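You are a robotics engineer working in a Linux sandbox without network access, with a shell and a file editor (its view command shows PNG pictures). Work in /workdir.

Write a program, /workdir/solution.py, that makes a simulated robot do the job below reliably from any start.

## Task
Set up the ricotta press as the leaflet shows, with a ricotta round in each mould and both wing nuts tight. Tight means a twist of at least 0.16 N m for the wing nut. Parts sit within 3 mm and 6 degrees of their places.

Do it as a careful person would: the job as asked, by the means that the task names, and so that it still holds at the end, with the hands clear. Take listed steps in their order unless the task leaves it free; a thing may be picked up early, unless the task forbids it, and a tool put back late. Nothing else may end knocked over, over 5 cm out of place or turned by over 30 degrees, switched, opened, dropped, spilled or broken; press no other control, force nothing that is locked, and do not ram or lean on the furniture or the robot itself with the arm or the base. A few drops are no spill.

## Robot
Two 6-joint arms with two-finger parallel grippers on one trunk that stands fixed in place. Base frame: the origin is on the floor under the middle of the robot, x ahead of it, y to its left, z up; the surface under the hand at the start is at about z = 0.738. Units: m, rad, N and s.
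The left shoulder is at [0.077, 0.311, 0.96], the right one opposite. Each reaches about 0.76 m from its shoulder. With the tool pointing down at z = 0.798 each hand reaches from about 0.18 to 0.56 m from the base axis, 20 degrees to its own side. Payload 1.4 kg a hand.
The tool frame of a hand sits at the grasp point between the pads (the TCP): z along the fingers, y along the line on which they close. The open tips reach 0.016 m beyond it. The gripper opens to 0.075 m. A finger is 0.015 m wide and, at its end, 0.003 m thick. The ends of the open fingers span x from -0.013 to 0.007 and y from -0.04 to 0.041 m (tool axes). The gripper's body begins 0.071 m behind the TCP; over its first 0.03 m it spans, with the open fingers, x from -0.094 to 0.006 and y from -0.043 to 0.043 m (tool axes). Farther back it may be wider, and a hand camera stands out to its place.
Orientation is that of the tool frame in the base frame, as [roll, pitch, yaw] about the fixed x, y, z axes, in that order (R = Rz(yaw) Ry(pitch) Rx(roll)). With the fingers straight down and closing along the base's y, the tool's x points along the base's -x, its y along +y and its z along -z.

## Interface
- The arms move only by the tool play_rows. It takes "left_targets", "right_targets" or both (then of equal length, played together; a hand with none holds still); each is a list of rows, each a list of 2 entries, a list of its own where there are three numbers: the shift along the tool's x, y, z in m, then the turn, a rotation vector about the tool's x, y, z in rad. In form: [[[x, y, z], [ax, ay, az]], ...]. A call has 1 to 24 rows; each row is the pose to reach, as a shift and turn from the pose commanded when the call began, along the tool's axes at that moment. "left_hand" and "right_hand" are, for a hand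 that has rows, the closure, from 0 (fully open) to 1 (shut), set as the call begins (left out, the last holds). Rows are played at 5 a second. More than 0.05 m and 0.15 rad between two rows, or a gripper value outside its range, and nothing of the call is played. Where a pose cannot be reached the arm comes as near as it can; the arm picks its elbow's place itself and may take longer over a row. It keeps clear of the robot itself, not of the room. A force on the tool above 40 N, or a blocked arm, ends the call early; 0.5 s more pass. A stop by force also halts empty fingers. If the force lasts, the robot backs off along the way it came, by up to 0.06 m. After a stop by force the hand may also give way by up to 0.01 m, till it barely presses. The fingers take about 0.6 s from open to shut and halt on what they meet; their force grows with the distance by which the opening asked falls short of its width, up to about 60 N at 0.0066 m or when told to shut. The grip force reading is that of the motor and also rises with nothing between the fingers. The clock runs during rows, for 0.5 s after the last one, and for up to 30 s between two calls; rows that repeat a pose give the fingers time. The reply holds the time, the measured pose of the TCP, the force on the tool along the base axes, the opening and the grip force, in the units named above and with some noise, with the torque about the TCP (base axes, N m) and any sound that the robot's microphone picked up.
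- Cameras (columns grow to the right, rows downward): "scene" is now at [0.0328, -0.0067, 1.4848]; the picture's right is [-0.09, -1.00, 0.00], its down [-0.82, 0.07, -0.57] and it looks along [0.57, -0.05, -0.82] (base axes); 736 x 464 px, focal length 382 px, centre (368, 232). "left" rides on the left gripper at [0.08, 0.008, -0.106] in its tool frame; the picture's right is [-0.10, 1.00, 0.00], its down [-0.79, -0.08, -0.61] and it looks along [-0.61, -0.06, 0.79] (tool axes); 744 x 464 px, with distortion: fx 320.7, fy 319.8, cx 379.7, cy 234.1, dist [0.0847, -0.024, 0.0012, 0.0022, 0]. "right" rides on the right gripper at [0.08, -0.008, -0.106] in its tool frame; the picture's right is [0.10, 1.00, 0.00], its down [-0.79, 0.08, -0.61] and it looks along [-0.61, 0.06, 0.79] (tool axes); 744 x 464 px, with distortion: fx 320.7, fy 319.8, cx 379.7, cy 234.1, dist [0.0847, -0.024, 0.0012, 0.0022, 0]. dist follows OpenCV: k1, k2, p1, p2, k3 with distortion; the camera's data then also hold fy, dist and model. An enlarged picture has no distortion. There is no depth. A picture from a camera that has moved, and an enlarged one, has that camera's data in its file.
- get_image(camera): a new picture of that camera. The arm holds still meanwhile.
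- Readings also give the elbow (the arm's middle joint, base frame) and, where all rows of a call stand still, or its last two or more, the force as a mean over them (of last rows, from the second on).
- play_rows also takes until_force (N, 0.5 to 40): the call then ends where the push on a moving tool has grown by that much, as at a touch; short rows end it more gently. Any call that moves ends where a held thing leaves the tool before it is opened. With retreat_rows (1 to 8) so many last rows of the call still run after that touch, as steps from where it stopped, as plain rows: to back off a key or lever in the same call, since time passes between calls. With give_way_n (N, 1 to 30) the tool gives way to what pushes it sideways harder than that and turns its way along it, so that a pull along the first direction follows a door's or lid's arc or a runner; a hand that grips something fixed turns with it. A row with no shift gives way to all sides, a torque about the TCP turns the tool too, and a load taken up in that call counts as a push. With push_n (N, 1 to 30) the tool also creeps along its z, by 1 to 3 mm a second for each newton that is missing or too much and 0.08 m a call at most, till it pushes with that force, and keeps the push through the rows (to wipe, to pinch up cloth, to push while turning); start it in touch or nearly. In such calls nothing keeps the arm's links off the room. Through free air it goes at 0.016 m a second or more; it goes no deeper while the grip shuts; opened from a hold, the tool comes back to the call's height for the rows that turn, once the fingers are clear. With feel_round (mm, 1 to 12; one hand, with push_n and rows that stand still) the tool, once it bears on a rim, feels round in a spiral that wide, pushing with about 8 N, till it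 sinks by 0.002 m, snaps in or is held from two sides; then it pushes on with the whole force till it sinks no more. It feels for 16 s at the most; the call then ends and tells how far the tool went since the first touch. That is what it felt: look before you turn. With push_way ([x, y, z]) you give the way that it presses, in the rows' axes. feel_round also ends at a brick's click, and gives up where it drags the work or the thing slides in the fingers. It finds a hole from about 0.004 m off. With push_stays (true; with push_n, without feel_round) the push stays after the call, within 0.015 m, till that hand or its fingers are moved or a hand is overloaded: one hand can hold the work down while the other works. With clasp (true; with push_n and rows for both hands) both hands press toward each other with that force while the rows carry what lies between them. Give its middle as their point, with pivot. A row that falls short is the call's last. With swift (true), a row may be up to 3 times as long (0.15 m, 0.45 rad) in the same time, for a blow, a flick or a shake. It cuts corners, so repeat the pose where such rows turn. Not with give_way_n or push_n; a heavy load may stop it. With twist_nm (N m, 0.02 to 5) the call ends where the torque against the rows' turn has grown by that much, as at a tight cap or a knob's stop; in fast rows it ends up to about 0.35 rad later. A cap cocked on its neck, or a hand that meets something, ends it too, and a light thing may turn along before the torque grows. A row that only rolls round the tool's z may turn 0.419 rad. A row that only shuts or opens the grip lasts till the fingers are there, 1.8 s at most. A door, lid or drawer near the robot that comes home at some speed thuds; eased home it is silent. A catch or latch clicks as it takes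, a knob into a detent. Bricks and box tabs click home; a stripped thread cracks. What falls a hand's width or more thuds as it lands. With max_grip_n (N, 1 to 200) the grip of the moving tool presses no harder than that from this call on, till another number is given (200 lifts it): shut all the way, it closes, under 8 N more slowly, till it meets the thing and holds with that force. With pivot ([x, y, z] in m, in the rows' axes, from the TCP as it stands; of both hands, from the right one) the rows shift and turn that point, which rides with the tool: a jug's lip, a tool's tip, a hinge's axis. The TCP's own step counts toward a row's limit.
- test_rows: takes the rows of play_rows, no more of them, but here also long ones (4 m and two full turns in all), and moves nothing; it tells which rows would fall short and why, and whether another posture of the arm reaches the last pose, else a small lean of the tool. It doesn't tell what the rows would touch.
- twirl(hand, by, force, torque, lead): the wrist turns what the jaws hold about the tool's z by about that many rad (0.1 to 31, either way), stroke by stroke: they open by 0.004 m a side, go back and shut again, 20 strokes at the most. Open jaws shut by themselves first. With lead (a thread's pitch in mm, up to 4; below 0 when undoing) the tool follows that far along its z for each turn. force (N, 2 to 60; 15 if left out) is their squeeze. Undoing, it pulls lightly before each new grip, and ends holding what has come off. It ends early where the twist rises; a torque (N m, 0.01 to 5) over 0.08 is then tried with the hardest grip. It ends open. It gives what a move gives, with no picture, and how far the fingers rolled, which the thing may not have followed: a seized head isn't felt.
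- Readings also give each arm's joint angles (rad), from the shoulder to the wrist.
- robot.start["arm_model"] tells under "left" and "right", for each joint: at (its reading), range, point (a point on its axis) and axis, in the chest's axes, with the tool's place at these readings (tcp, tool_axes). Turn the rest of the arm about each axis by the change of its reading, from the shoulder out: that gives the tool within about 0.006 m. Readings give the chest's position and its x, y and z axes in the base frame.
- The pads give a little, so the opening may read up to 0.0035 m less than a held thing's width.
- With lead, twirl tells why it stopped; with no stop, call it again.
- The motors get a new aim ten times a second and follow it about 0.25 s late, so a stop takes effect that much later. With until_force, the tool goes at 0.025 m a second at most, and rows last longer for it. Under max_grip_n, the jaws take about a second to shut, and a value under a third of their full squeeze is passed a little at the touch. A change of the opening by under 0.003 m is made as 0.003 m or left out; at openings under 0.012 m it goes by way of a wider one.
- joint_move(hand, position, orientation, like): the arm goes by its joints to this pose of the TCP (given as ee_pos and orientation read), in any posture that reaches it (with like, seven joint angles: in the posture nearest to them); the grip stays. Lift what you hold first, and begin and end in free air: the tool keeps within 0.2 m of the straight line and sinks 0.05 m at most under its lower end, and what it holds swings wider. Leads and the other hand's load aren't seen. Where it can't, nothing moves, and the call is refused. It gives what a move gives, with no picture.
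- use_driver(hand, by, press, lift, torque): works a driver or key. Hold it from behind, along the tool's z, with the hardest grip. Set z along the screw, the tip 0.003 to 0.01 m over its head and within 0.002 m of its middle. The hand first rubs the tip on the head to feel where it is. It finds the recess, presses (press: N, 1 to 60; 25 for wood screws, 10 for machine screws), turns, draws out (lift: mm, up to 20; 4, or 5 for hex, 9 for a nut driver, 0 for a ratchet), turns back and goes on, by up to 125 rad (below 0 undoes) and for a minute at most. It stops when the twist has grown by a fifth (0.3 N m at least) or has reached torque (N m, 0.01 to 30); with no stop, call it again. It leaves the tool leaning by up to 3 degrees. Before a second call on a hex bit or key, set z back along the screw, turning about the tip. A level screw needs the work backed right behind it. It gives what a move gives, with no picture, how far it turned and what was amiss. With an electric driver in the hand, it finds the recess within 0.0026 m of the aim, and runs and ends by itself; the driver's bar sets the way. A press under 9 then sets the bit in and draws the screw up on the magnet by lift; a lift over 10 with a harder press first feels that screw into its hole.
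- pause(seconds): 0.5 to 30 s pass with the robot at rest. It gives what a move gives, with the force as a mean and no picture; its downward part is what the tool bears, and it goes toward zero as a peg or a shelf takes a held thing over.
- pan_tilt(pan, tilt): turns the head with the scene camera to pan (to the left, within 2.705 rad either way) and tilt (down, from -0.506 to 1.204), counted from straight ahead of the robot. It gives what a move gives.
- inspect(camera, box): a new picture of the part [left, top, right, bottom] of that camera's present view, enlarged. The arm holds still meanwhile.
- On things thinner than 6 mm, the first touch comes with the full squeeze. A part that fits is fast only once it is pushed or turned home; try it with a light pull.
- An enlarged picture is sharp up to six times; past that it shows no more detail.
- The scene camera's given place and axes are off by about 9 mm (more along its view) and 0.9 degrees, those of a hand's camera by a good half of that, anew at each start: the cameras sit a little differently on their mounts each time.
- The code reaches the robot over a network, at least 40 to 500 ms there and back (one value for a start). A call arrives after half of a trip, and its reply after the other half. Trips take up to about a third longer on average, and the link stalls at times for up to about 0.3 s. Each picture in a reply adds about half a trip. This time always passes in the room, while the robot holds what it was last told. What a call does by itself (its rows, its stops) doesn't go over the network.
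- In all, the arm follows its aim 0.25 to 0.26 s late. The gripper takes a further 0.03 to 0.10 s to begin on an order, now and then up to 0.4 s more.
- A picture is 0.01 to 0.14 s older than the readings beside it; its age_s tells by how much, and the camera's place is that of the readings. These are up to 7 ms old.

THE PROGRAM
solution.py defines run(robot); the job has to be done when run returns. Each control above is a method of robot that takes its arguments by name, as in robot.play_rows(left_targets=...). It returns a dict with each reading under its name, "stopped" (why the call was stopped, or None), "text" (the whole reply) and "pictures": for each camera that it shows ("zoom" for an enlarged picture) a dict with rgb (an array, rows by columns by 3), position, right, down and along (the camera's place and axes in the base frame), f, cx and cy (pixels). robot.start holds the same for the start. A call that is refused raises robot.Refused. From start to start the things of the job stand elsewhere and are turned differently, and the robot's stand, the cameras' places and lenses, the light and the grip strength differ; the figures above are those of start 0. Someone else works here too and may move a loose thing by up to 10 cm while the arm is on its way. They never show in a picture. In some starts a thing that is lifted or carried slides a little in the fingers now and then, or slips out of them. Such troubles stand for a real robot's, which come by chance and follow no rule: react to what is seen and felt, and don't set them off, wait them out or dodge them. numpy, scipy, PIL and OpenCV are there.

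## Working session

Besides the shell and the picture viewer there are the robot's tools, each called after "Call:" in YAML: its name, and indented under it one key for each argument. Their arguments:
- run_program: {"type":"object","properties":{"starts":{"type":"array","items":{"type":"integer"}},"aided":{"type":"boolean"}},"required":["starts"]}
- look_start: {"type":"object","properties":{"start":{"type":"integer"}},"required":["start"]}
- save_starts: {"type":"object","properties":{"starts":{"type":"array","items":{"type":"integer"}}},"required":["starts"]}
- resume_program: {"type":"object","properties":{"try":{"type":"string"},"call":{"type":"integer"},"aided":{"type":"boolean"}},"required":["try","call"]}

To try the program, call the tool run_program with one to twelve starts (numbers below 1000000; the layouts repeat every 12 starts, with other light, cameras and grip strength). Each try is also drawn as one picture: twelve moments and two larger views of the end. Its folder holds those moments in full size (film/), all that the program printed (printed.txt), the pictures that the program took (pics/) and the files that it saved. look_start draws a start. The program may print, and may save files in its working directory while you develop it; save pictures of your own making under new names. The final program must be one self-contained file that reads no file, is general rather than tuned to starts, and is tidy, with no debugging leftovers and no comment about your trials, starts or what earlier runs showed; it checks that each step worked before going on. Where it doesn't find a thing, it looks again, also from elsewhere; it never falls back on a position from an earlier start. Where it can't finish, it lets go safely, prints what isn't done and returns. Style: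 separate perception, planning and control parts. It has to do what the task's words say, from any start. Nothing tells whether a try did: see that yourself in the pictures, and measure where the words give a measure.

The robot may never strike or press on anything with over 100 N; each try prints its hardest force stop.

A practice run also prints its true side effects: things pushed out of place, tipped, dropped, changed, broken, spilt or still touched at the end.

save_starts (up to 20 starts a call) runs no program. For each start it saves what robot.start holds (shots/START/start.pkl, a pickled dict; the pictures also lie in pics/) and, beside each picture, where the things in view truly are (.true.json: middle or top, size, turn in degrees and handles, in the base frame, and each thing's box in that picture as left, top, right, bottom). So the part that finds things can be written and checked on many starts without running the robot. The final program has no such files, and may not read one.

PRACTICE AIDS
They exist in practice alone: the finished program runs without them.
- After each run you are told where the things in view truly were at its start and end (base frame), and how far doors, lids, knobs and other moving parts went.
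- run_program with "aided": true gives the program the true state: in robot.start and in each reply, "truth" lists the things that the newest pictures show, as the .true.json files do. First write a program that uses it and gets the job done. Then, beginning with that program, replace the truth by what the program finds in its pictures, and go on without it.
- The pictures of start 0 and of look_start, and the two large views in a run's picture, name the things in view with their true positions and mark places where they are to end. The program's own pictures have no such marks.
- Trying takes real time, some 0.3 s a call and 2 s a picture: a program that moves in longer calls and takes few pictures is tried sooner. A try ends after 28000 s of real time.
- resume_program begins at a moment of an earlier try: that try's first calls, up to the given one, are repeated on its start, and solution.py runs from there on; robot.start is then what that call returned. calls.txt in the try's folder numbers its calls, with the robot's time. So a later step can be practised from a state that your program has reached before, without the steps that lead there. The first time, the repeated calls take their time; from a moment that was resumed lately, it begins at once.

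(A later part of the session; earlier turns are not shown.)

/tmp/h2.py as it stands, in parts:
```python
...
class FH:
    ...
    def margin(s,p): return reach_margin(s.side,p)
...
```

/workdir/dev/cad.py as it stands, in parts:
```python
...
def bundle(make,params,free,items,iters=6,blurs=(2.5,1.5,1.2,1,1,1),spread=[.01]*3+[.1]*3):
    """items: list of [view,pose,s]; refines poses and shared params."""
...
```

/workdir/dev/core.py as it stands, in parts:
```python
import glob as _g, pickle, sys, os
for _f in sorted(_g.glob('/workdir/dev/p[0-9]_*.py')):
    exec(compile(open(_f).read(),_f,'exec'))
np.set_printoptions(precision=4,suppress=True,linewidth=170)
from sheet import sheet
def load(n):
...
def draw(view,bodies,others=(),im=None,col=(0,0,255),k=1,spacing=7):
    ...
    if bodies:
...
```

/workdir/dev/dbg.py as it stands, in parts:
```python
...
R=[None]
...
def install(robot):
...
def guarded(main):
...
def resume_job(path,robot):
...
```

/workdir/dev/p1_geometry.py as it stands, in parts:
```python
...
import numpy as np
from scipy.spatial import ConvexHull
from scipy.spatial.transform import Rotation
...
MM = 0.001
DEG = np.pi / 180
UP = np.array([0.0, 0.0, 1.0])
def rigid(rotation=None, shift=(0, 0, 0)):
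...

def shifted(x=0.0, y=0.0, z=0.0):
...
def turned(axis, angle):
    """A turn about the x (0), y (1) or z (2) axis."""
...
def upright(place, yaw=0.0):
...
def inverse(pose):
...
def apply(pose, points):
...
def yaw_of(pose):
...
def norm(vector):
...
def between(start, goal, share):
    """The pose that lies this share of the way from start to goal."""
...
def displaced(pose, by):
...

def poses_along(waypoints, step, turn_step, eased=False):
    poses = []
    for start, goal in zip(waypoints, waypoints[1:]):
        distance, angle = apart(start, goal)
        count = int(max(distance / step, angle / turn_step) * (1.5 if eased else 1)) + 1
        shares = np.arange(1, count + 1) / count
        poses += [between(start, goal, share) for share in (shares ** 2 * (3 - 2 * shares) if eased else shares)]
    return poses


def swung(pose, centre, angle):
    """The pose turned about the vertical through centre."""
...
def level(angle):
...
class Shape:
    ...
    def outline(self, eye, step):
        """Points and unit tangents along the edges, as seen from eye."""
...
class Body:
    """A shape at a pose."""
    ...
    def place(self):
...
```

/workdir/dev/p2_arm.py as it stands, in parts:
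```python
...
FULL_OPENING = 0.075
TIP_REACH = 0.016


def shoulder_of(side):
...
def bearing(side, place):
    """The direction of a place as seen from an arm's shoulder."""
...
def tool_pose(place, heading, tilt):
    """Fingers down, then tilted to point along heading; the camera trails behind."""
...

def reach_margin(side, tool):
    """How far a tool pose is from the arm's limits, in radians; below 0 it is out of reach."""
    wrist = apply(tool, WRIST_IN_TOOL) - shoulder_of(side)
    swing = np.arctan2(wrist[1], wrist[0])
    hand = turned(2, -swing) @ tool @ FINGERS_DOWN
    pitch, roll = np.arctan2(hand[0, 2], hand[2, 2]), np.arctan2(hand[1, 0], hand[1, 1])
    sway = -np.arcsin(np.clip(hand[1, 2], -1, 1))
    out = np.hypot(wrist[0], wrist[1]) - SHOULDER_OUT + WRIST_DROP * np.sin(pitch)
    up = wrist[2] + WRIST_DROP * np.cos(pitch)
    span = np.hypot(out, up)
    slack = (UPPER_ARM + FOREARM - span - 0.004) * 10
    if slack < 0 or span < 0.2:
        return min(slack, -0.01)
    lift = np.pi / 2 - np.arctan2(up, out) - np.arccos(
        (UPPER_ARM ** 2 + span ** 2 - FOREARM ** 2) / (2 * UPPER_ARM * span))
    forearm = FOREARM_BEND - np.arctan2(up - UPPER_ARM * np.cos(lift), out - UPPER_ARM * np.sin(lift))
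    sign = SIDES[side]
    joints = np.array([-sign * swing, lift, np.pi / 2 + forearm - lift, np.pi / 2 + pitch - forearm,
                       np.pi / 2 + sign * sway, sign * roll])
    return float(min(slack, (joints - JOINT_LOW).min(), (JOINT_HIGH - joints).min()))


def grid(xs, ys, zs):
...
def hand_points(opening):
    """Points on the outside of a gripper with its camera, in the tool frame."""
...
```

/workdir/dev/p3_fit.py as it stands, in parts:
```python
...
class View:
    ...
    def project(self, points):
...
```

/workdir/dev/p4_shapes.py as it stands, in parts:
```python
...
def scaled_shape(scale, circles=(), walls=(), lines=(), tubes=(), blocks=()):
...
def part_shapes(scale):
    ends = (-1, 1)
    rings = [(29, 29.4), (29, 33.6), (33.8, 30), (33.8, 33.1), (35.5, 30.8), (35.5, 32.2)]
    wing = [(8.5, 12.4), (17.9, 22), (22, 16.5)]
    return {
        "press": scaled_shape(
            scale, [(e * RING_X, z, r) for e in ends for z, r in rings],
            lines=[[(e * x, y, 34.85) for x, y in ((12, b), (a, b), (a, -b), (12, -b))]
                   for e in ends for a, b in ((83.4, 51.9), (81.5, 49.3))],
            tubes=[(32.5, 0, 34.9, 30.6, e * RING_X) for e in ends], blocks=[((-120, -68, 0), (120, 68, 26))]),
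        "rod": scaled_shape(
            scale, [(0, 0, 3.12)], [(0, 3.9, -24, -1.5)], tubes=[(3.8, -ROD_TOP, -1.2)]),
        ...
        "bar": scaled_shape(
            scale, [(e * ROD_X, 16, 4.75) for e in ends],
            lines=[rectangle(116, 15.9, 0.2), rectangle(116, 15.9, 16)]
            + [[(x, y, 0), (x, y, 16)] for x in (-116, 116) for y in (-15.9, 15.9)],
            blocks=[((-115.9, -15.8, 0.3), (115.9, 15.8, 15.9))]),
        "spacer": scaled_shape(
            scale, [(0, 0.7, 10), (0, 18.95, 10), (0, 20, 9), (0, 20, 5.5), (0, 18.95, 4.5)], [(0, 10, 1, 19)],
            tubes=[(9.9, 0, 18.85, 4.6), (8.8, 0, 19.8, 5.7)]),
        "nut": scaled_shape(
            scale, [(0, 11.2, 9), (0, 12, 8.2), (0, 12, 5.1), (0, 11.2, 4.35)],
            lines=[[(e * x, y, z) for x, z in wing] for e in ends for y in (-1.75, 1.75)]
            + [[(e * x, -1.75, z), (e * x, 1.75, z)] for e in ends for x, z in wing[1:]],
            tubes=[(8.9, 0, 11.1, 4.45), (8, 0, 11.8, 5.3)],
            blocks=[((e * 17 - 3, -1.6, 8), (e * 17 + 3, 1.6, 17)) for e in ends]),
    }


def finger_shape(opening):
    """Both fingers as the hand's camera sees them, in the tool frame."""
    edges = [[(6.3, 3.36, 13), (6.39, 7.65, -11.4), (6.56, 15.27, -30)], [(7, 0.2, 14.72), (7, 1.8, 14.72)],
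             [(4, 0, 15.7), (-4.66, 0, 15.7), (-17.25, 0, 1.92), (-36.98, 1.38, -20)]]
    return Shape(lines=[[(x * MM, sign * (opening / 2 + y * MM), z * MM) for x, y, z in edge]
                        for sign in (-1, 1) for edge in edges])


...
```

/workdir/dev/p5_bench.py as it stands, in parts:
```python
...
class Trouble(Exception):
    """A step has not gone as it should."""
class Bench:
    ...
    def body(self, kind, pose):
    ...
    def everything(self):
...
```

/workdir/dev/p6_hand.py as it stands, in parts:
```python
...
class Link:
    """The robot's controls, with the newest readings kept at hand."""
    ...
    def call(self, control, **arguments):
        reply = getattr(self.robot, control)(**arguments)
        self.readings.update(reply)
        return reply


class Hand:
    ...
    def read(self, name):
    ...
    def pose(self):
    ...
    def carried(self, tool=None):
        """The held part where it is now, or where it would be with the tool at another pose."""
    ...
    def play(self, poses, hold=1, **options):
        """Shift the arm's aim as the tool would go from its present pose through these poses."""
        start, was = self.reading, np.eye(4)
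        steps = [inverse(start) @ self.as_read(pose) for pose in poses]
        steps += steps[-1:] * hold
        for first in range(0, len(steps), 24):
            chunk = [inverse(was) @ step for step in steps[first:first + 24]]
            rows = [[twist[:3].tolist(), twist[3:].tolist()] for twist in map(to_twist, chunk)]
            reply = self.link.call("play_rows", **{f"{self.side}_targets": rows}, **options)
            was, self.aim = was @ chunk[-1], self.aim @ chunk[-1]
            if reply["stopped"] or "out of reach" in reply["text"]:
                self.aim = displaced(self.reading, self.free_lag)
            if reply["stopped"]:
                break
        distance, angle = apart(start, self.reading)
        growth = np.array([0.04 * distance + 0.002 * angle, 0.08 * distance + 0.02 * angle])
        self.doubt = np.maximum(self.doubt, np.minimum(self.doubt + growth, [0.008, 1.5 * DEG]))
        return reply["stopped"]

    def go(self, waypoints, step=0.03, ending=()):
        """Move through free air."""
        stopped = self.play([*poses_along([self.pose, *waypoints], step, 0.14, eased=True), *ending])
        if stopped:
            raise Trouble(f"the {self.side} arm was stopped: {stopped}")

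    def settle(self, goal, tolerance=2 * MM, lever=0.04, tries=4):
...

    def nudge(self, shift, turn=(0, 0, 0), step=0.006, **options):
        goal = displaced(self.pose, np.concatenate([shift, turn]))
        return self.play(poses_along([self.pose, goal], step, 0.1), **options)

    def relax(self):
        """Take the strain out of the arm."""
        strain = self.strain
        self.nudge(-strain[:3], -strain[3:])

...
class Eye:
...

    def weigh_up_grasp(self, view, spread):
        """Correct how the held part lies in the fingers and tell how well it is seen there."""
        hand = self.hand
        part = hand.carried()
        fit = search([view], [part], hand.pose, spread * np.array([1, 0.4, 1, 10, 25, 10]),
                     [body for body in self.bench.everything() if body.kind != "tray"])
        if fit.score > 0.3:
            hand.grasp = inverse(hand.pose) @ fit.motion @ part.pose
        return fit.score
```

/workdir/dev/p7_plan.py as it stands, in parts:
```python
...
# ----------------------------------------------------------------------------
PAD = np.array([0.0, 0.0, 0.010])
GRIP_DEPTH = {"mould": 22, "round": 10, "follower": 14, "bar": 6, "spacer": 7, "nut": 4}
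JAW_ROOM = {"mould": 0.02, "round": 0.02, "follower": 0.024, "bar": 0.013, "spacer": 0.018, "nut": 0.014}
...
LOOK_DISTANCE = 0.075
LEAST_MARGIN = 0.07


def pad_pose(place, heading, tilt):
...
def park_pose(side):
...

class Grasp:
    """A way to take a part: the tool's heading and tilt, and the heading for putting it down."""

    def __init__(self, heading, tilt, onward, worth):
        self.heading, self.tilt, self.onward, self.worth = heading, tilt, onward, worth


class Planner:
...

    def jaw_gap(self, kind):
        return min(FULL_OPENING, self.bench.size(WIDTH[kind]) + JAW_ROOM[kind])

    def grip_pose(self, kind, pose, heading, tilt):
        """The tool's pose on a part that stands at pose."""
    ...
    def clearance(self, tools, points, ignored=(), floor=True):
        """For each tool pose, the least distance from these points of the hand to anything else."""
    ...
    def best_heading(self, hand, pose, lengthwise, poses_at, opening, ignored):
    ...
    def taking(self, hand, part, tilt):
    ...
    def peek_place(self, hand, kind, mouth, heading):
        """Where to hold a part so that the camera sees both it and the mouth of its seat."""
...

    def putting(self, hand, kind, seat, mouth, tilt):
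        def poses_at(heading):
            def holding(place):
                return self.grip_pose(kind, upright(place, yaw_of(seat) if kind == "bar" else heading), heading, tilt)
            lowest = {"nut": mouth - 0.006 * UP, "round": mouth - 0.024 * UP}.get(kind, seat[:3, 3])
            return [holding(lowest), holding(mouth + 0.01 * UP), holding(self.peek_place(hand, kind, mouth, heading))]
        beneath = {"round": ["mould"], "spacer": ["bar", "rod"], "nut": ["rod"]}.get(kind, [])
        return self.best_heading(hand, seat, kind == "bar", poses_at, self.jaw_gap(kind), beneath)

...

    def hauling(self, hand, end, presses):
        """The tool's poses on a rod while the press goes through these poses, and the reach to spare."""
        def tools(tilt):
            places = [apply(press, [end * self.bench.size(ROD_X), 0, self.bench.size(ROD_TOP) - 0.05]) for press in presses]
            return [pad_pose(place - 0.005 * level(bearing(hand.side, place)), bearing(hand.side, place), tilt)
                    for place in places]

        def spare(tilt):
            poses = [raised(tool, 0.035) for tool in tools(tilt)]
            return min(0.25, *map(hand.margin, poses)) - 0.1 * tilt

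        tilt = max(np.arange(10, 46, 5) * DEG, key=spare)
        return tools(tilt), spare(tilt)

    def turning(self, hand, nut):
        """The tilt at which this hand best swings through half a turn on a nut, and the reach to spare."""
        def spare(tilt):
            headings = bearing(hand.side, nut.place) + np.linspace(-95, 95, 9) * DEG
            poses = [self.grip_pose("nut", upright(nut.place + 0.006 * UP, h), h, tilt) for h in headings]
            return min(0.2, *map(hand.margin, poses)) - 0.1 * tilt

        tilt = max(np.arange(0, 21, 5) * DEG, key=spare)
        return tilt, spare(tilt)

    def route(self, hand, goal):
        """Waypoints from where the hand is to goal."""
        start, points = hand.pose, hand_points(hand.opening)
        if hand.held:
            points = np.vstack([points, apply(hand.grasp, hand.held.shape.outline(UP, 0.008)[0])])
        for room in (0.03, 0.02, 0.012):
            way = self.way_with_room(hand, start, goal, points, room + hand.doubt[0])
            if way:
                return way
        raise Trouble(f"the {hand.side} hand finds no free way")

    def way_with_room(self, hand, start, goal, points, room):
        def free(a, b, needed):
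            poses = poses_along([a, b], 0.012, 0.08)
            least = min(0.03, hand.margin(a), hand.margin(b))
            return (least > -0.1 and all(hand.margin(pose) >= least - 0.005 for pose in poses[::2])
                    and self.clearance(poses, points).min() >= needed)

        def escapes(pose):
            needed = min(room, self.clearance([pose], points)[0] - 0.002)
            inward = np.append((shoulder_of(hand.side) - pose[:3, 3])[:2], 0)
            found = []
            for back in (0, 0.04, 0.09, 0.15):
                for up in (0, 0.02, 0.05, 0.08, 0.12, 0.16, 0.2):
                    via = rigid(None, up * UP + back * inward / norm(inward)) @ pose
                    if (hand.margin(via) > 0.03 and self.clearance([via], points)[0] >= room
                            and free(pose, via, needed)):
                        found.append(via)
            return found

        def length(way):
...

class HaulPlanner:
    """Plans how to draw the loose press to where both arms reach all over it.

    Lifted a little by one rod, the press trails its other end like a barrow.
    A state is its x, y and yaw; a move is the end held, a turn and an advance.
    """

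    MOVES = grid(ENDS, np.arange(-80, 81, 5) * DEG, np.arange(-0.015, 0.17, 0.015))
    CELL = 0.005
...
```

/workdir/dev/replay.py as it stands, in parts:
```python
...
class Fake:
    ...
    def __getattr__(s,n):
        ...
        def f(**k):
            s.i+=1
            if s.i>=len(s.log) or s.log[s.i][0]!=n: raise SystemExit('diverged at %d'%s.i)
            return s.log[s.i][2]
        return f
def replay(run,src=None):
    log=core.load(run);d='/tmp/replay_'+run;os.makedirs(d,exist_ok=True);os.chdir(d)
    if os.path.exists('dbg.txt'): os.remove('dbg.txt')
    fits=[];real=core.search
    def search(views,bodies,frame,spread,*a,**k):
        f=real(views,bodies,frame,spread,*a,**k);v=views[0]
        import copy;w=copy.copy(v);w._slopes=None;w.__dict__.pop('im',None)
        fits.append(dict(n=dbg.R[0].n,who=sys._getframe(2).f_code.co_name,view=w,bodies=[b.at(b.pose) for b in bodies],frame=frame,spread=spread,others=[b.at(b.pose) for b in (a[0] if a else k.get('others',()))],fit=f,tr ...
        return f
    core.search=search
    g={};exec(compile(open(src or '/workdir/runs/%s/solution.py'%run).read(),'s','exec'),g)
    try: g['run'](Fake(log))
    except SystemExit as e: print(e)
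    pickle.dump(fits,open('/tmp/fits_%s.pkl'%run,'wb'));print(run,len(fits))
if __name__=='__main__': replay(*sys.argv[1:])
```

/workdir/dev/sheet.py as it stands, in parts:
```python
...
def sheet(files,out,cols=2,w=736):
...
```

```bash
cd /workdir; python3 - <<'EOF'
s=open('dev/replay.py').read()
s=s.replace("    log=core.load(run);d=","    log=with_pictures(run);d=")
s=s.replace("def replay(run",'''def with_pictures(run):
    import glob,json,cv2
    log=core.load(run)
    def pic(f):
        p=json.load(open(f));p['rgb']=cv2.imread(f[:-4]+'png')[:,:,::-1].copy();return p
    files=sorted(glob.glob('/workdir/runs/%s/pics/*.json'%run),key=lambda f:int(os.path.basename(f).split('_')[0]))
    files=[f for f in files if 'true' not in f and not os.path.basename(f).startswith('000')]
    idx=[i for i,e in enumerate(log) if e[0] in('inspect','get_image')]
    for i,f in zip(idx,files[-len(idx):]):
        log[i][2]['pictures']={'zoom' if log[i][0]=='inspect' else log[i][1]['camera']:pic(f)}
    return log
def replay(run''')
open('dev/replay.py','w').write(s)
EOF
cd /tmp; (time python3 /workdir/dev/replay.py 013_start5) 2>&1 | tail -5 & (python3 /workdir/dev/replay.py 015_start5; python3 /workdir/dev/replay.py 016_start5;  python3 /workdir/dev/replay.py 013_start3) 2>&1 | tail; wait; diff <(cut -c1-100 /tmp/replay_013_start5/dbg.txt | tail -3) <(cut -c1-100 /workdir/runs/013_start5/dbg.txt | tail -3)
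```

```text
013_start5 50

real	0m27.119s
user	0m26.423s
sys	0m0.352s
    self.travel(raised(peek(), 0.008))
    ~~~~~~~~~~~^^^^^^^^^^^^^^^^^^^^^^^
  File "/workdir/dev/p8_skills.py", line 20, in travel
    hand.go(self.planner.route(hand, goal), 0.025 if hand.held else 0.032)
            ~~~~~~~~~~~~~~~~~~^^^^^^^^^^^^
  File "/workdir/dev/p7_plan.py", line 157, in route
    raise Trouble(f"the {hand.side} hand finds no free way")
core.Trouble: the left hand finds no free way

013_start3 43
1,3c1,3
<  227    settle [10.1 -4.4  0.7] [ 2.8  9.3 -0. ]
<  228    fit locate         follower 2 sc 0.56 n 296 cost  0.3 [-4.8 -1.8  0.8] [-0.3  0.2 -0.1]
<  228    fit pinpoint       follower 1 sc 0.60 n 148 cost  1.1 [ 0.3 -0.2 -0.7] [-0.1  0.1 -0. ]
---
>  523    fit locate         press    13 sc 0.50 n 636 cost  0.5 [-1.1 -2.  -0.7] [-0.8  0.2 -0.2]
>  524    fit release        nut      1 sc 0.54 n 200 cost  1.2 [ 0.3 -0.5  1. ] [ 0.4 -1.1 -1.8]
>  524    seated ('nut', -1) (array([-100.4,   -1.7,  168.8]), np.float64(1.2)) true [('bar', [1.0, 8.
```

```bash
cd /workdir; python3 - <<'EOF'
s=open('dev/replay.py').read()
s=s.replace("""            s.i+=1
            if s.i>=len(s.log) or s.log[s.i][0]!=n: raise SystemExit('diverged at %d'%s.i)
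            return s.log[s.i][2]""","""            if s.i+1>=len(s.log): raise SystemExit('end at %d'%s.i)
            if s.log[s.i+1][0]!=n:
                if n=='play_rows': return {'stopped':None,'text':''}
                while s.log[s.i+1][0]!=n: s.i+=1;s.link.readings.update(s.log[s.i][2])
            s.i+=1;dbg.R[0].n=s.i-1
            return s.log[s.i][2]""")
s=s.replace("def replay(run,src=None):\n    log=with_pictures(run);","def replay(run,src=None,first=0):\n    log=with_pictures(run);first=int(first)\n    if first: log=[('start',{},{**log[0][2],**[e[2] for e in log[:first+1] if 'left_ee_pos' in e[2]][-1]})]+log[first+1:]\n    call=core.Link.call\n    def c(s,*a,**k): Fake.link=s;return call(s,*a,**k)\n    core.Link.call=c\n    ")
s=s.replace("'/tmp/fits_%s.pkl'%run","'/tmp/fits_%s_%d.pkl'%(run,first)")
open('dev/replay.py','w').write(s)
EOF
cat > /tmp/r1.py <<'EOF'
from dbg import *
def run(robot): guarded(main)(robot)
def main(robot):
    job=resume_job('013_start5/ck_430_spacer.pkl',robot)
    job.install('nut');job.install('nut')
EOF
cd /tmp; python3 /workdir/dev/replay.py 013_start5 /tmp/r1.py 430; ls /tmp/fits*; grep fit /tmp/replay_013_start5/dbg.txt | cut -c1-110
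```

```text
013_start5 22
/tmp/fits_013_start3.pkl
/tmp/fits_013_start5.pkl
/tmp/fits_013_start5_430.pkl
/tmp/fits_015_start5.pkl
/tmp/fits_016_start5.pkl
   4    fit locate         nut      2 sc 0.56 n 186 cost  1.7 [-1.9  3.8  1.7] [2.3 0.2 0.5]
   4    fit pinpoint       nut      1 sc 0.60 n  96 cost  2.2 [-0.   0.9 -0.9] [ 0.1 -0.2  0.8]
   6    fit locate         nut      2 sc 0.50 n 189 cost  1.4 [-1.1  0.4 -0.9] [ 0.6 -0.6 -1.1]
   6    fit pinpoint       nut      1 sc 0.53 n  96 cost  0.4 [-0.1  0.5 -0.4] [-0. -0.  0.]
  12    fit weigh_up_grasp nut      1 sc 0.52 n 238 cost  1.5 [0.3 1.3 1. ] [ 0.8 -0.6  1.4]
  16    fit locate         press    12 sc 0.54 n 198 cost  2.8 [ 6.5 -8.5  3.9] [-1.2  1.   2.1]
  20    fit weigh_up_grasp nut      1 sc 0.52 n 152 cost  3.5 [ 0.3  1.  -0.2] [ 0.4  0.2 -1.4]
  20    fit locate         press    12 sc 0.50 n 224 cost  1.1 [-1.   2.7 -2.5] [0.3 0.8 0.4]
  37    fit locate         press    12 sc 0.50 n 252 cost  0.8 [-0.3 -3.8  2.1] [-0.7 -0.6 -0.7]
  38    fit release        nut      1 sc 0.41 n 232 cost  2.3 [ 0.7 -0.8  1.5] [-0.7 -0.7 -2.6]
  43    fit locate         nut      1 sc 0.57 n  86 cost  3.0 [-4.9  5.6 -6.5] [-0.4 -1.1 -1.8]
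  43    fit pinpoint       nut      1 sc 0.57 n  85 cost  0.0 [-0.  0. -0.] [-0. -0. -0.]
  46    fit locate         nut      1 sc 0.55 n  96 cost  0.6 [ 0.5 -1.1  2.2] [ 0.3 -0.6  0.3]
  46    fit pinpoint       nut      1 sc 0.55 n  96 cost  0.0 [ 0. -0.  0.] [ 0. -0.  0.]
  53    fit weigh_up_grasp nut      1 sc 0.52 n 213 cost  1.9 [ 0.3 -1.6  1.7] [ 0.1 -0.3  1.4]
  57    fit locate         press    13 sc 0.53 n 492 cost  0.6 [-3.2  2.3  3. ] [0.  1.  0.5]
  59    fit weigh_up_grasp nut      1 sc 0.50 n 175 cost  1.0 [ 0.3  0.1 -0.7] [-0.8 -0.6  0.3]
  59    fit locate         press    13 sc 0.54 n 243 cost  0.7 [0.2 2.  1.3] [ 0.8 -0.3  0.2]
  78    fit weigh_up_grasp nut      1 sc 0.50 n 180 cost  0.1 [ 0.3 -0.1 -0.1] [-0.2 -0.2 -0.1]
  78    fit locate         press    13 sc 0.54 n 256 cost  0.1 [ 1.  -0.3  0.4] [ 0.1 -0.  -0.1]
  93    fit locate         press    13 sc 0.50 n 636 cost  0.5 [-1.1 -2.  -0.7] [-0.8  0.2 -0.2]
  94    fit release        nut      1 sc 0.54 n 200 cost  1.2 [ 0.3 -0.5  1. ] [ 0.4 -1.1 -1.8]
```

```bash
cd /workdir; cat > /tmp/n1.py <<'EOF'
import sys; sys.path.insert(0,'/workdir/dev')
from cad import *
items=[]
for f,s in (('013_start5_430',.955),('015_start5',.955),('016_start5',.955)):
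    for e in pickle.load(open('/tmp/fits_%s.pkl'%f,'rb')):
        b=e['bodies'][0]
        if len(e['bodies'])==1 and b.kind=='nut' and e['who']!='locate' and e['fit'].score>.45 and not(f.startswith('015') and e['n']%3) and not (f.startswith('016') and e['n']>110):
            v=e['view'];v.screens=list(v.screens)+[o for o in e['others'] if o.kind in('rod',)]
            items.append([v,e['fit'].motion@b.pose,s,[.003]*3+[.03]*3])
print(len(items))
def nut(p,s,v=None):
    wing=[(p['ax'],p['az']),(p['bx'],p['bz']),(p['cx'],p['cz']),(p['dx'],p['dz'])]
    t=p['t'];ends=(-1,1)
    return scaled_shape(s,[(0,p['z0'],9),(0,p['z1'],9),(0,12,p['r2']),(0,12,p['r3']),(0,p['z4'],p['r4'])],[(0,9,1.5,10.5)],
        lines=[[(e*x,y,z) for x,z in wing] for e in ends for y in (-t,t)]+[[(e*x,-1.6,z),(e*x,1.6,z)] for e in ends for x,z in wing[1:3]],
        tubes=[(8.9,0.9,11.1,4.45),(8,0,11.8,5.3)],blocks=[((e*15-5,-1.6,11),(e*15+5,1.6,17)) for e in ends])
P=dict(ax=8.5,az=12.4,bx=17.9,bz=22,cx=22,cz=16.5,dx=9,dz=4,t=1.9,z0=.8,z1=11.2,r2=8.2,r3=5.1,z4=11.2,r4=4.35)
P=bundle(nut,P,[k for k in P if k not in('ax','dx')],items,blurs=(4,3,2.5,2,1.5,1.5,1.2,1,1,1))
ims=[]
for v,T,s,_ in items:
    b=Body(nut(P,s),T);c=v.project(apply(T,[0,0,.011]));h=int(.027*v.focal/norm(v.eye-T[:3,3]))
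    k=3;im=draw(v,[b],k=k,spacing=5);im=cv2.copyMakeBorder(im,*[600]*4,cv2.BORDER_CONSTANT);x,y=(c*k+600).astype(int);h*=k
    ims.append(cv2.resize(im[y-h:y+h,x-int(h*.6):x+int(h*.6)],(300,500),interpolation=cv2.INTER_AREA))
sheet(ims[:18],'/tmp/a.png',6,300)
pickle.dump((P,items),open('/tmp/nutitems.pkl','wb'))
EOF
python3 /tmp/n1.py
```

```text
34
blur 4 score 0.717 az=10.55 bx=18.46 bz=21.70 cx=23.25 cz=16.70 dz=3.79 t=1.78 z0=-0.09 z1=11.44 r2=8.54 r3=5.03 z4=11.39 r4=4.51
blur 3 score 0.687 az=10.48 bx=18.52 bz=21.71 cx=23.32 cz=16.73 dz=5.07 t=1.77 z0=0.02 z1=11.43 r2=8.49 r3=5.06 z4=11.25 r4=4.49
blur 2.5 score 0.667 az=10.59 bx=18.36 bz=21.58 cx=23.15 cz=16.67 dz=5.46 t=1.75 z0=0.22 z1=11.33 r2=8.41 r3=5.09 z4=11.16 r4=4.42
blur 2 score 0.640 az=11.26 bx=18.08 bz=21.49 cx=22.84 cz=16.65 dz=5.80 t=1.72 z0=0.48 z1=11.18 r2=8.28 r3=5.11 z4=11.12 r4=4.36
blur 1.5 score 0.605 az=11.44 bx=17.96 bz=21.44 cx=22.72 cz=16.62 dz=5.79 t=1.71 z0=0.57 z1=11.16 r2=8.22 r3=5.13 z4=11.12 r4=4.34
blur 1.5 score 0.614 az=11.74 bx=17.95 bz=21.43 cx=22.71 cz=16.60 dz=6.03 t=1.71 z0=0.57 z1=11.17 r2=8.23 r3=5.13 z4=11.13 r4=4.34
blur 1.2 score 0.572 az=11.93 bx=17.93 bz=21.42 cx=22.69 cz=16.60 dz=5.83 t=1.71 z0=0.60 z1=11.16 r2=8.20 r3=5.14 z4=11.12 r4=4.33
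blur 1 score 0.538 az=12.10 bx=17.94 bz=21.42 cx=22.70 cz=16.59 dz=5.40 t=1.70 z0=0.62 z1=11.14 r2=8.19 r3=5.15 z4=11.12 r4=4.33
blur 1 score 0.544 az=12.22 bx=17.96 bz=21.42 cx=22.72 cz=16.58 dz=5.04 t=1.69 z0=0.63 z1=11.13 r2=8.20 r3=5.15 z4=11.12 r4=4.33
blur 1 score 0.548 az=12.26 bx=17.97 bz=21.42 cx=22.73 cz=16.57 dz=4.96 t=1.68 z0=0.63 z1=11.13 r2=8.20 r3=5.15 z4=11.12 r4=4.33
```

View /tmp/a.png

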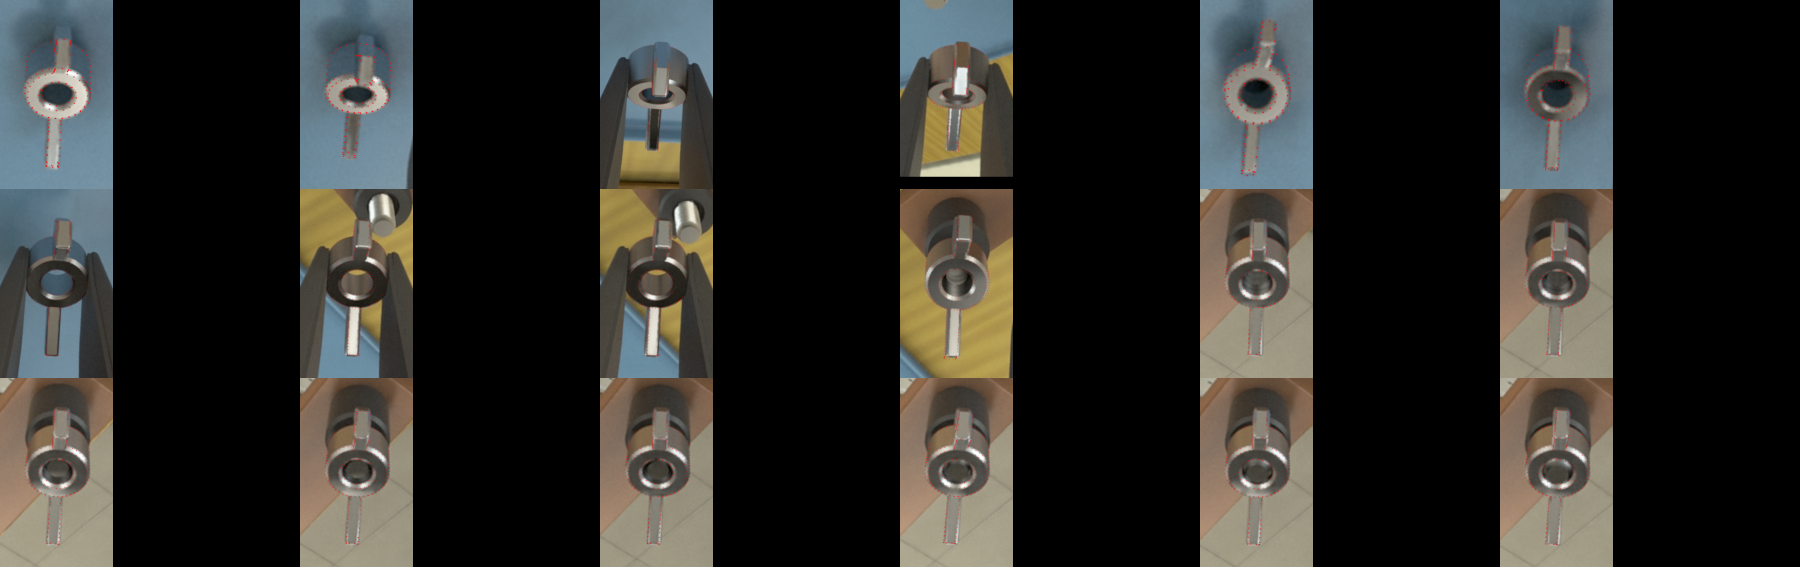

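```bash
cd /workdir; cat > /tmp/n2.py <<'EOF'
import sys; sys.path.insert(0,'/workdir/dev')
from cad import *
import glob,json
fs=sorted(glob.glob('runs/01[0-6]_*/pics/*zoom.png'))
print(len(fs))
from replay import with_pictures
ims=[]
for run in ('010_start3','011_start3','012_start3'):
    try: log=core.load(run)
    except Exception as e: log=load(run)
    print(run,sum(e[0]=='inspect' for e in log))
EOF
ls runs/010_start3/pics/*zoom.png | wc -l; python3 dev/sheet.py /tmp/a.png 6 300 $(ls runs/010_start3/pics/*zoom.png | tail -24)
```

```text
18
```

View /tmp/a.png

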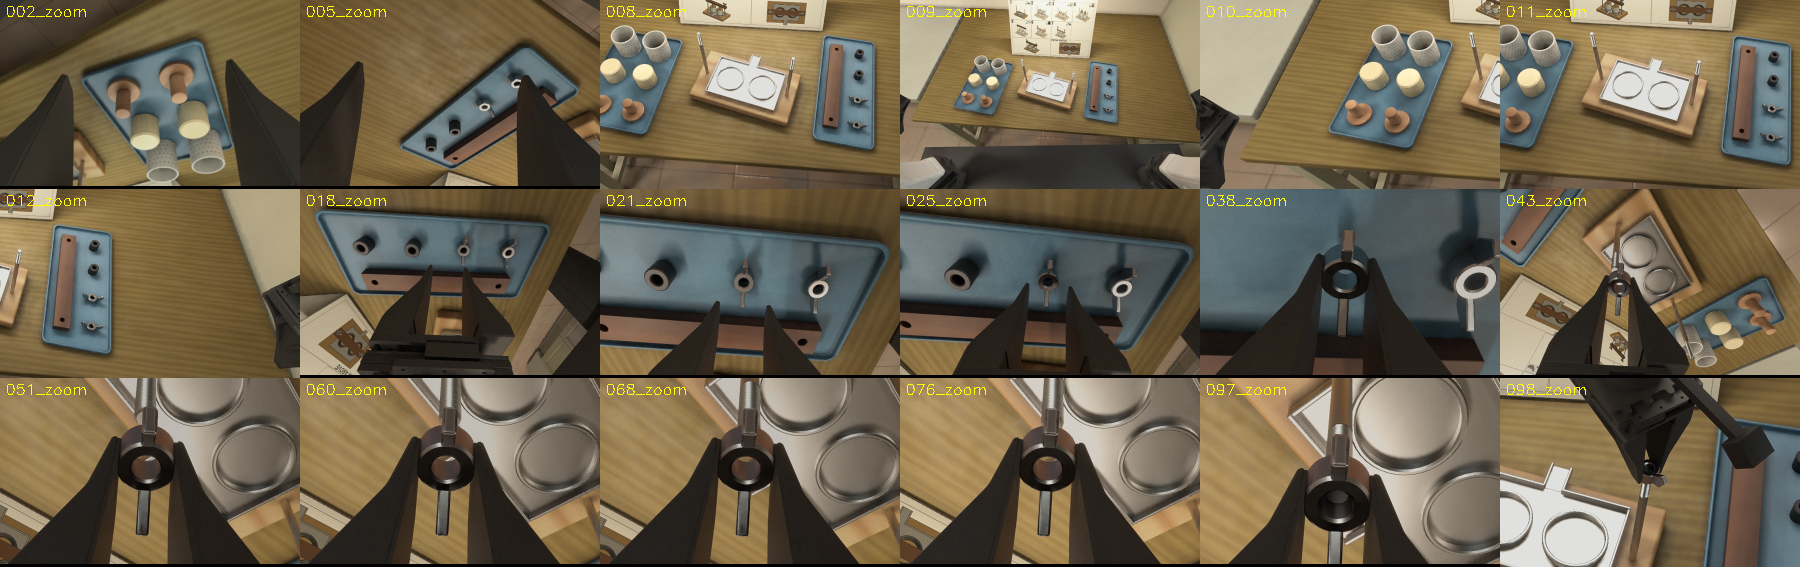

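```bash
cd /workdir; python3 - <<'EOF'
s=open('dev/p4_shapes.py').read()
s=s.replace("wing = [(8.5, 12.4), (17.9, 22), (22, 16.5)]","wing = [(8.5, 12.3), (18, 21.5), (22.5, 16.6), (9, 5)]")
a=s.index('        "nut": scaled_shape(');b=s.index('    }\n\n\ndef finger_shape')
s=s[:a]+'''        "nut": scaled_shape(
            scale, [(0, 0.65, 9), (0, 11.15, 9), (0, 12, 8.2), (0, 12, 5.15), (0, 11.15, 4.35)], [(0, 9, 1.5, 10.5)],
            lines=[[(e * x, y, z) for x, z in wing] for e in ends for y in (-1.7, 1.7)]
            + [[(e * x, -1.6, z), (e * x, 1.6, z)] for e in ends for x, z in wing[1:3]],
            tubes=[(8.9, 0.8, 11.05, 4.45), (8, 0, 11.8, 5.3)],
            blocks=[((e * 15 - 4.5, -1.55, 13), (e * 15 + 4.5, 1.55, 15.5)) for e in ends]),
'''+s[b:]
open('dev/p4_shapes.py','w').write(s)
EOF
cat > /tmp/n3.py <<'EOF'
import sys; sys.path.insert(0,'/workdir/dev')
from core import *
import copy
for name,ns in (('016_start5',(19,35,52,70,88,105)),('013_start5_430',(20,59,78))):
  E=pickle.load(open('/tmp/fits_%s.pkl'%name,'rb'))
  for n in ns:
    g,l=[e for e in E if e['n']==n][:2]
    press=l['bodies'][0];s=(press.shape.circles[0][0]/-.04);v=g['view']
    v.pose=g['view'].pose
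    end=1 if (name[:3]=='016' or n==20) else -1
    def rel(nutpose,motion): return ((nutpose[:3,3]-apply(motion@press.pose,[end*.1*s,0,.1746*s]))*1e3).round(1)
    old=rel(g['fit'].motion@g['bodies'][0].pose,l['fit'].motion)
    out=[n,old]
    for sc in (s,.955):
      sh=part_shapes(sc)
      nut=Body(sh['nut'],g['bodies'][0].pose,'nut')
      f=search([v],[nut],g['frame'],g['spread'],g['others'])
      bodies=[]
      for b in l['bodies']:
        P=inverse(press.pose)@b.pose
        if b.kind in SEAT_Z: P=upright([np.sign(P[0,3])*SEAT_X[b.kind]*sc*MM,0,(SEAT_Z[b.kind]+8*(b.kind=='nut'))*sc*MM],yaw_of(P) if b.kind=='nut' else 0)
        if b.kind=='rod': P=shifted(np.sign(P[0,3])*.1*sc,0,.1746*sc)
        bodies.append(Body(sh[b.kind],press.pose@P,b.kind))
      m=search([v],bodies,l['frame'],l['spread'],l['others'])
      r=((f.motion@nut.pose)[:3,3]-apply(m.motion@press.pose,[end*.1*sc,0,.1746*sc]))*1e3
      out+=[round(sc,3),(r-old).round(1),round(f.score,2),round(m.score,2),round(l['fit'].score,2)]
    print(*out)
EOF
python3 /tmp/n3.py
```

```text
19 [-4.4  8.7 13.6] 0.955 [-1.7 -2.9 -0.5] 0.5 0.56 0.5 0.955 [-1.7 -2.9 -0.5] 0.5 0.56 0.5
35 [-0.4 12.8 15.2] 0.955 [-3.1 -4.1  1.3] 0.48 0.56 0.44 0.955 [-3.1 -4.   1.3] 0.48 0.56 0.44
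52 [-2.   8.2 13.9] 0.955 [-2.1 -2.8 -0.1] 0.5 0.56 0.48 0.955 [-2.1 -2.8 -0.1] 0.5 0.56 0.48
70 [-3.7 10.3 16. ] 0.955 [-1.4 -2.3 -1.1] 0.54 0.6 0.55 0.955 [-1.4 -2.3 -1.1] 0.54 0.6 0.55
88 [-2.7 11.1 14.3] 0.955 [-1.2 -1.5 -1.5] 0.54 0.57 0.55 0.955 [-1.2 -1.5 -1.5] 0.54 0.57 0.55
105 [-3.7 10.7 11. ] 0.955 [-1.2 -1.4 -1.6] 0.53 0.57 0.55 0.955 [-1.2 -1.4 -1.6] 0.53 0.58 0.55
20 [-3.3  9.4 18.6] 0.955 [-1.7 -3.1 -0.4] 0.5 0.57 0.5 0.955 [-1.7 -3.1 -0.4] 0.5 0.57 0.5
59 [-0.5 -9.1 13.3] 0.955 [-2.1  0.6 -0.4] 0.55 0.46 0.54 0.955 [-2.1  0.6 -0.4] 0.55 0.46 0.54
78 [-2.6 -9.9 11.9] 0.955 [-2.3  0.7  0.1] 0.53 0.46 0.54 0.955 [-2.3  0.7  0.2] 0.53 0.46 0.54
```

```bash
cd /workdir; cat > /tmp/r2.py <<'EOF'
from dbg import *
import core
def run(robot): guarded(main)(robot)
def main(robot):
    job=resume_job('013_start3/ck_178_round.pkl',robot)
    real=Planner.route
    def route(s,h,g):
        try: return real(s,h,g)
        except Trouble:
            pickle.dump((job,h,g),open('/tmp/route.pkl','wb'));raise
    Planner.route=route
    job.install('round')
EOF
cd /tmp; python3 /workdir/dev/replay.py 013_start3 /tmp/r2.py 178 | tail -2; cat > /tmp/r3.py <<'EOF'
import sys; sys.path.insert(0,'/workdir/dev')
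from dbg import *
job,h,g=pickle.load(open('/tmp/route.pkl','rb'));pl=job.planner
pts=np.vstack([hand_points(h.opening),apply(h.grasp,h.held.shape.outline(UP,.008)[0])])
print(h.doubt,h.place,g[:3,3],yaw_of(h.pose@FINGERS_DOWN)/DEG,yaw_of(g@FINGERS_DOWN)/DEG,[job.bench.rod(e).place for e in ENDS])
for P in (h.pose,g):
  inward=np.append((shoulder_of(h.side)-P[:3,3])[:2],0);inward/=norm(inward)
  for back in (0,.04,.09,.15):
    print([(round(h.margin(v),2),int(pl.clearance([v],pts)[0]*1e3)) for up in (0,.02,.05,.08,.12,.16,.2) for v in [rigid(None,up*UP+back*inward)@P]])
  print()
EOF
python3 /tmp/r3.py
```

```text
013_start3 5
[0.0036 0.0175] [0.487  0.2778 0.8023] [0.3677 0.075  0.8996] -3.0220604768966384 -36.25164669791328 [array([ 0.3958, -0.0742,  0.9259]), array([0.3551, 0.1385, 0.9259])]
[(0.52, 16), (0.46, 35), (0.37, 51), (0.26, 67), (0.11, 140), (-0.09, 180), (np.float64(-0.1), 220)]
[(0.65, 9), (0.58, 10), (0.48, 18), (0.38, 46), (0.24, 140), (0.07, 180), (-0.11, 220)]
[(0.76, 0), (0.7, 0), (0.59, 14), (0.48, 43), (0.34, 140), (0.18, 180), (0.02, 220)]
[(0.87, 8), (0.79, 27), (0.68, 30), (0.56, 51), (0.4, 140), (0.24, 180), (0.08, 220)]

[(0.37, 25), (0.3, 35), (0.18, 35), (0.05, 36), (-0.15, 61), (np.float64(-0.06), 278), (np.float64(-0.34), 318)]
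[(0.45, 2), (0.37, 7), (0.26, 14), (0.14, 18), (-0.03, 53), (-0.24, 278), (np.float64(-0.06), 318)]
[(0.51, 2), (0.43, 13), (0.31, 31), (0.2, 33), (0.03, 59), (-0.14, 278), (-0.35, 318)]
[(0.53, 34), (0.45, 51), (0.33, 75), (0.21, 81), (0.05, 95), (-0.11, 278), (-0.29, 318)]
```

```bash
cd /workdir; cp -r dev /tmp/dev_013; python3 - <<'EOF'
import re
def sub(path,a,b,new):
    s=open(path).read();i=s.index(a);j=s.index(b,i) if b else len(s)
    open(path,'w').write(s[:i]+new+s[j:])
def rep(path,a,new):
    s=open(path).read();assert s.count(a)==1,(path,a,s.count(a));open(path,'w').write(s.replace(a,new))
g='dev/p1_geometry.py'
rep(g,"from scipy.spatial import ConvexHull","from scipy.sparse.csgraph import dijkstra\nfrom scipy.spatial import ConvexHull")
rep(g,"def poses_along(",'''def spiralled(pose, radius):
    """A dying spiral about a pose, with a tremble up and down."""
    steps = np.arange(22)
    radii = radius * np.minimum(np.minimum((steps + 2) / 5, (22 - steps) / 17), 1)
    return [rigid(None, r * level(0.86 * k) + (-1) ** k * 0.004 * UP) @ pose for k, r in zip(steps, radii)] + [pose]


def poses_along(''')
a='dev/p2_arm.py'
rep(a,"def reach_margin(",'''def heading_of(tool):
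    return np.arctan2(-tool[0, 1], tool[1, 1])


def reach_margin(''')
h='dev/p6_hand.py'
rep(h,'''        reply = getattr(self.robot, control)(**arguments)
''','''        try:
            reply = getattr(self.robot, control)(**arguments)
        except self.robot.Refused as refusal:
            raise Trouble(f"{control} was refused: {refusal}") from refusal
''')
rep(h,'''through these poses."""
        start, was''','''through these poses.

        Tells whether a rising torque ended the move; any other stop is trouble.
        """
        start, was''')
rep(h,'''        return reply["stopped"]

''','''        if reply["stopped"] and "torque grew" not in reply["stopped"]:
            raise Trouble(f"the {self.side} arm {reply['stopped']}")
        return bool(reply["stopped"])

''')
rep(h,'''        stopped = self.play([*poses_along([self.pose, *waypoints], step, 0.14, eased=True), *ending])
        if stopped:
            raise Trouble(f"the {self.side} arm was stopped: {stopped}")
''','''        self.play([*poses_along([self.pose, *waypoints], step, 0.14, eased=True), *ending])
''')
sub(h,"    def nudge(","    def relax(",'''    def nudge(self, shift, turn=(0, 0, 0), step=0.006):
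        goal = displaced(self.pose, np.concatenate([shift, turn]))
        self.play(poses_along([self.pose, goal], step, 0.1))

    def swing(self, centre, angle, step, sink=0.0, **options):
        """Turn about the vertical through centre; tells whether a rising torque ended it."""
        count = int(abs(angle) / step) + 1
        shares = np.arange(1, count + 1) / count
        return self.play([shifted(z=-sink * k) @ swung(self.pose, centre, angle * k) for k in shares], **options)

''')
sub(h,"    def weigh_up_grasp(",None,'''    def weigh_up_grasp(self, view, spread):
        """Correct how the held part lies in the fingers and tell how well it is seen there."""
        hand = self.hand
        part, frame = hand.carried(), hand.pose @ shifted(*PAD) @ turned(0, np.pi / 2)
        others = [body for body in self.bench.everything() if body.kind != "tray"]
        fit = search([view], [part], frame, spread * np.array([1, 1, 0.4, 10, 10, 25]), others)
        slid = search([view], [part], frame, [0.005, 0.005, MM, 0.03, 0.03, 0.2], others, np.arange(-24, 25, 6) * DEG)
        if slid.merit * min(1.0, 1.2 * slid.count / max(fit.count, 1)) > fit.score + 0.04:
            fit = slid
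        if fit.score > 0.3:
            hand.grasp = inverse(hand.pose) @ fit.motion @ part.pose
        return fit.score
''')
p='dev/p7_plan.py'
rep(p,"PAD = np.array([0.0, 0.0, 0.010])\n","")
rep(a,"TIP_REACH = 0.016\n","TIP_REACH = 0.016\nPAD = np.array([0.0, 0.0, 0.010])\n")
sub(p,"class Grasp:","    def jaw_gap",'''def holding(grasp, place, heading):
    """The tool's pose that has a part, held as in grasp, upright at place."""
    tool = inverse(grasp)
    return upright(place, heading - heading_of(tool)) @ tool


class Grasp:
    """A way to take a part: the tool's heading and tilt."""

    def __init__(self, heading, tilt, worth):
        self.heading, self.tilt, self.worth = heading, tilt, worth


class Planner:
    def __init__(self, bench):
        self.bench = bench

''')
sub(p,"    def putting(","    def hauling(",'''    def putting(self, hand, kind, grasp, end):
        """How well and at which heading a part, held as in grasp, goes into a seat."""
        seat, mouth = self.bench.seat(kind, end), self.bench.mouth(kind, end)
        lowest = {"nut": mouth - 0.006 * UP, "round": mouth - 0.024 * UP}.get(kind, seat[:3, 3])

        def poses_at(heading):
            places = (lowest, mouth + 0.01 * UP, self.peek_place(hand, kind, mouth, heading))
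            return [holding(grasp, place, heading) for place in places]

        beneath = {"round": ["mould"], "spacer": ["bar", "rod"], "nut": ["rod"]}.get(kind, [])
        return self.best_heading(hand, seat, kind == "bar", poses_at, self.jaw_gap(kind), beneath)

    def grasp(self, hand, part, end):
        """The best way for this hand to take a part to a seat."""
        grasps = []
        for tilt in np.arange(0, 46, 5) * DEG:
            worth, heading = self.taking(hand, part, tilt)
            if worth > -0.2:
                tool = self.grip_pose(part.kind, part.pose, heading, tilt)
                more = self.putting(hand, part.kind, inverse(tool) @ part.pose, end)[0]
                grasps.append(Grasp(heading, tilt, min(worth, more) + 0.1 * max(worth, more) - 0.3 * tilt))
        return max(grasps, key=lambda grasp: grasp.worth, default=Grasp(0, 0, -9))

''')
sub(p,"    def turning(","class HaulPlanner",'''    def turning(self, hand, nut):
        """The tilt at which this hand best swings through half a turn on a nut, and the reach to spare."""
        def spare(tilt):
            headings = bearing(hand.side, nut.place) + np.linspace(*STROKE, 9)
            poses = [self.grip_pose("nut", upright(nut.place + 0.006 * UP, h), h, tilt) for h in headings]
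            return min(0.2, *map(hand.margin, poses)) - 0.1 * tilt

        tilt = max(np.arange(0, 26, 5) * DEG, key=spare)
        return tilt, spare(tilt)

    def wound_up(self, hand, nut, tilt):
        """The tool's pose on a nut, turned as far back as the wrist allows."""
        farthest = bearing(hand.side, nut.place) + STROKE[0]
        return self.grip_pose("nut", nut.pose, farthest - (farthest - yaw_of(nut.pose)) % np.pi, tilt)

    def route(self, hand, goal):
        """Waypoints from where the hand is to goal."""
        points = hand_points(hand.opening)
        if hand.held:
            points = np.vstack([points, apply(hand.grasp, hand.held.shape.outline(UP, 0.008)[0])])
        for room in (0.03, 0.018, 0.008):
            way = Roadmap(self, hand, points, room + hand.doubt[0]).way(hand.pose, goal)
            if way:
                return way
        raise Trouble(f"the {hand.side} hand finds no free way")


class Roadmap:
    """Finds a short way on which these points of a hand keep some room to everything."""

    def __init__(self, planner, hand, points, room):
        self.planner, self.hand, self.points, self.room = planner, hand, points, room

    def clearance(self, poses):
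        return self.planner.clearance(poses, self.points)

    def roomy(self, poses):
        poses = [pose for pose in poses if self.hand.margin(pose) > 0.03]
        return [pose for pose, gap in zip(poses, self.clearance(poses)) if gap >= self.room] if poses else []

    def is_free(self, start, goal):
        poses = poses_along([start, goal], 0.012, 0.08)
        least = min(0.03, self.hand.margin(start), self.hand.margin(goal)) - 0.005
        return (all(self.hand.margin(pose) >= least for pose in poses[::2])
                and self.clearance(poses).min() >= min(self.room, self.clearance([start, goal]).min() - 0.002))

    def escapes(self, pose):
        inward = -level(bearing(self.hand.side, pose[:3, 3]))
        return self.roomy([rigid(None, up * UP + back * inward) @ pose
                           for back in (0, 0.04, 0.09, 0.15) for up in (0, 0.02, 0.05, 0.08, 0.12, 0.16, 0.2)])

    def detours(self, start, goal):
        middle, across = between(start, goal, 0.5), np.linspace(-0.12, 0.12, 5)
        places = middle[:3, 3] + grid(across, across, [0.02, 0.08, 0.14])
        return self.roomy([pose for place in places if place[0] > 0.22 for pose in (
            rigid(middle[:3, :3], place), tool_pose(place, bearing(self.hand.side, place), 25 * DEG))])

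    def way(self, start, goal):
        leaving, arriving = self.escapes(start), self.escapes(goal)
        poses = [start, goal, *leaving, *arriving, *self.detours(start, goal)]
        places, axes = np.array(poses)[:, :3, 3], np.array(poses)[:, :3, :3].reshape(-1, 9)
        lengths = np.linalg.norm(places[:, None] - places, axis=2) + 0.03 * np.linalg.norm(axes[:, None] - axes, axis=2)
        costs = lengths + np.where(lengths > 1e-6, 0.02, 1e-6)
        index = np.arange(len(poses)) - 2
        costs[0, (index < 0) | (index >= len(leaving))] = 0
        costs[(index < len(leaving)) | (index >= len(leaving) + len(arriving)), 1] = 0
        checked = set()
        for _ in range(250):
            before, path = dijkstra(costs, indices=0, return_predecessors=True)[1], [1]
            while path[0] > 0:
                path.insert(0, before[path[0]])
            if path[0] < 0:
                break
            for edge in zip(path, path[1:]):
                if edge not in checked and not self.is_free(poses[edge[0]], poses[edge[1]]):
                    costs[edge] = 0
                    break
                checked.add(edge)
            else:
                return [poses[b] for a, b in zip(path, path[1:]) if lengths[a, b] > 1e-6] or [goal]
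        return None


''')
rep(p,"LEAST_MARGIN = 0.07\n","LEAST_MARGIN = 0.07\nSTROKE = (106 * DEG, -90 * DEG)\n")
EOF
cat > /tmp/r4.py <<'EOF'
import sys; sys.path.insert(0,'/workdir/dev')
from dbg import *
job,h,g=pickle.load(open('/tmp/route.pkl','rb'));pl=job.planner
t=time.time();w=pl.route(h,g);print(time.time()-t,h.place,[(p[:3,3],round(heading_of(p)/DEG)) for p in w])
t=time.time();w=pl.route(h,park_pose('left'));print(time.time()-t,h.place,[(p[:3,3],round(heading_of(p)/DEG)) for p in w])
EOF
python3 /tmp/r4.py; python3 - <<'EOF'
import json
for n in range(12):
    T=json.load(open(f'/workdir/shots/{n}/pics/000_scene.true.json'));T=T if isinstance(T,list) else T['things']
    print([ (t['centre'],t['size'],t['yaw']) for t in T if t['name']=='leaflet'])
EOF
```

```text
0.6479053497314453 [0.487  0.2778 0.8023] [(array([0.487 , 0.2778, 0.8223]), -3), (array([0.4273, 0.1164, 0.931 ]), -20), (array([0.3673, 0.0564, 0.931 ]), -20), (array([0.3677, 0.075 , 0.9196]), -36), (array([0.3677, 0.075 , 0.8996]), -36)]
0.09950900077819824 [0.487  0.2778 0.8023] [(array([0.4471, 0.2799, 0.8823]), -3), (array([0.19, 0.46, 1.  ]), -25)]
[]
[]
[]
[]
[]
[]
[]
[]
[]
[]
[([0.75, 0.1, 0.865], [0.42, 0.193, 0.265], -80.0)]
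[]
```

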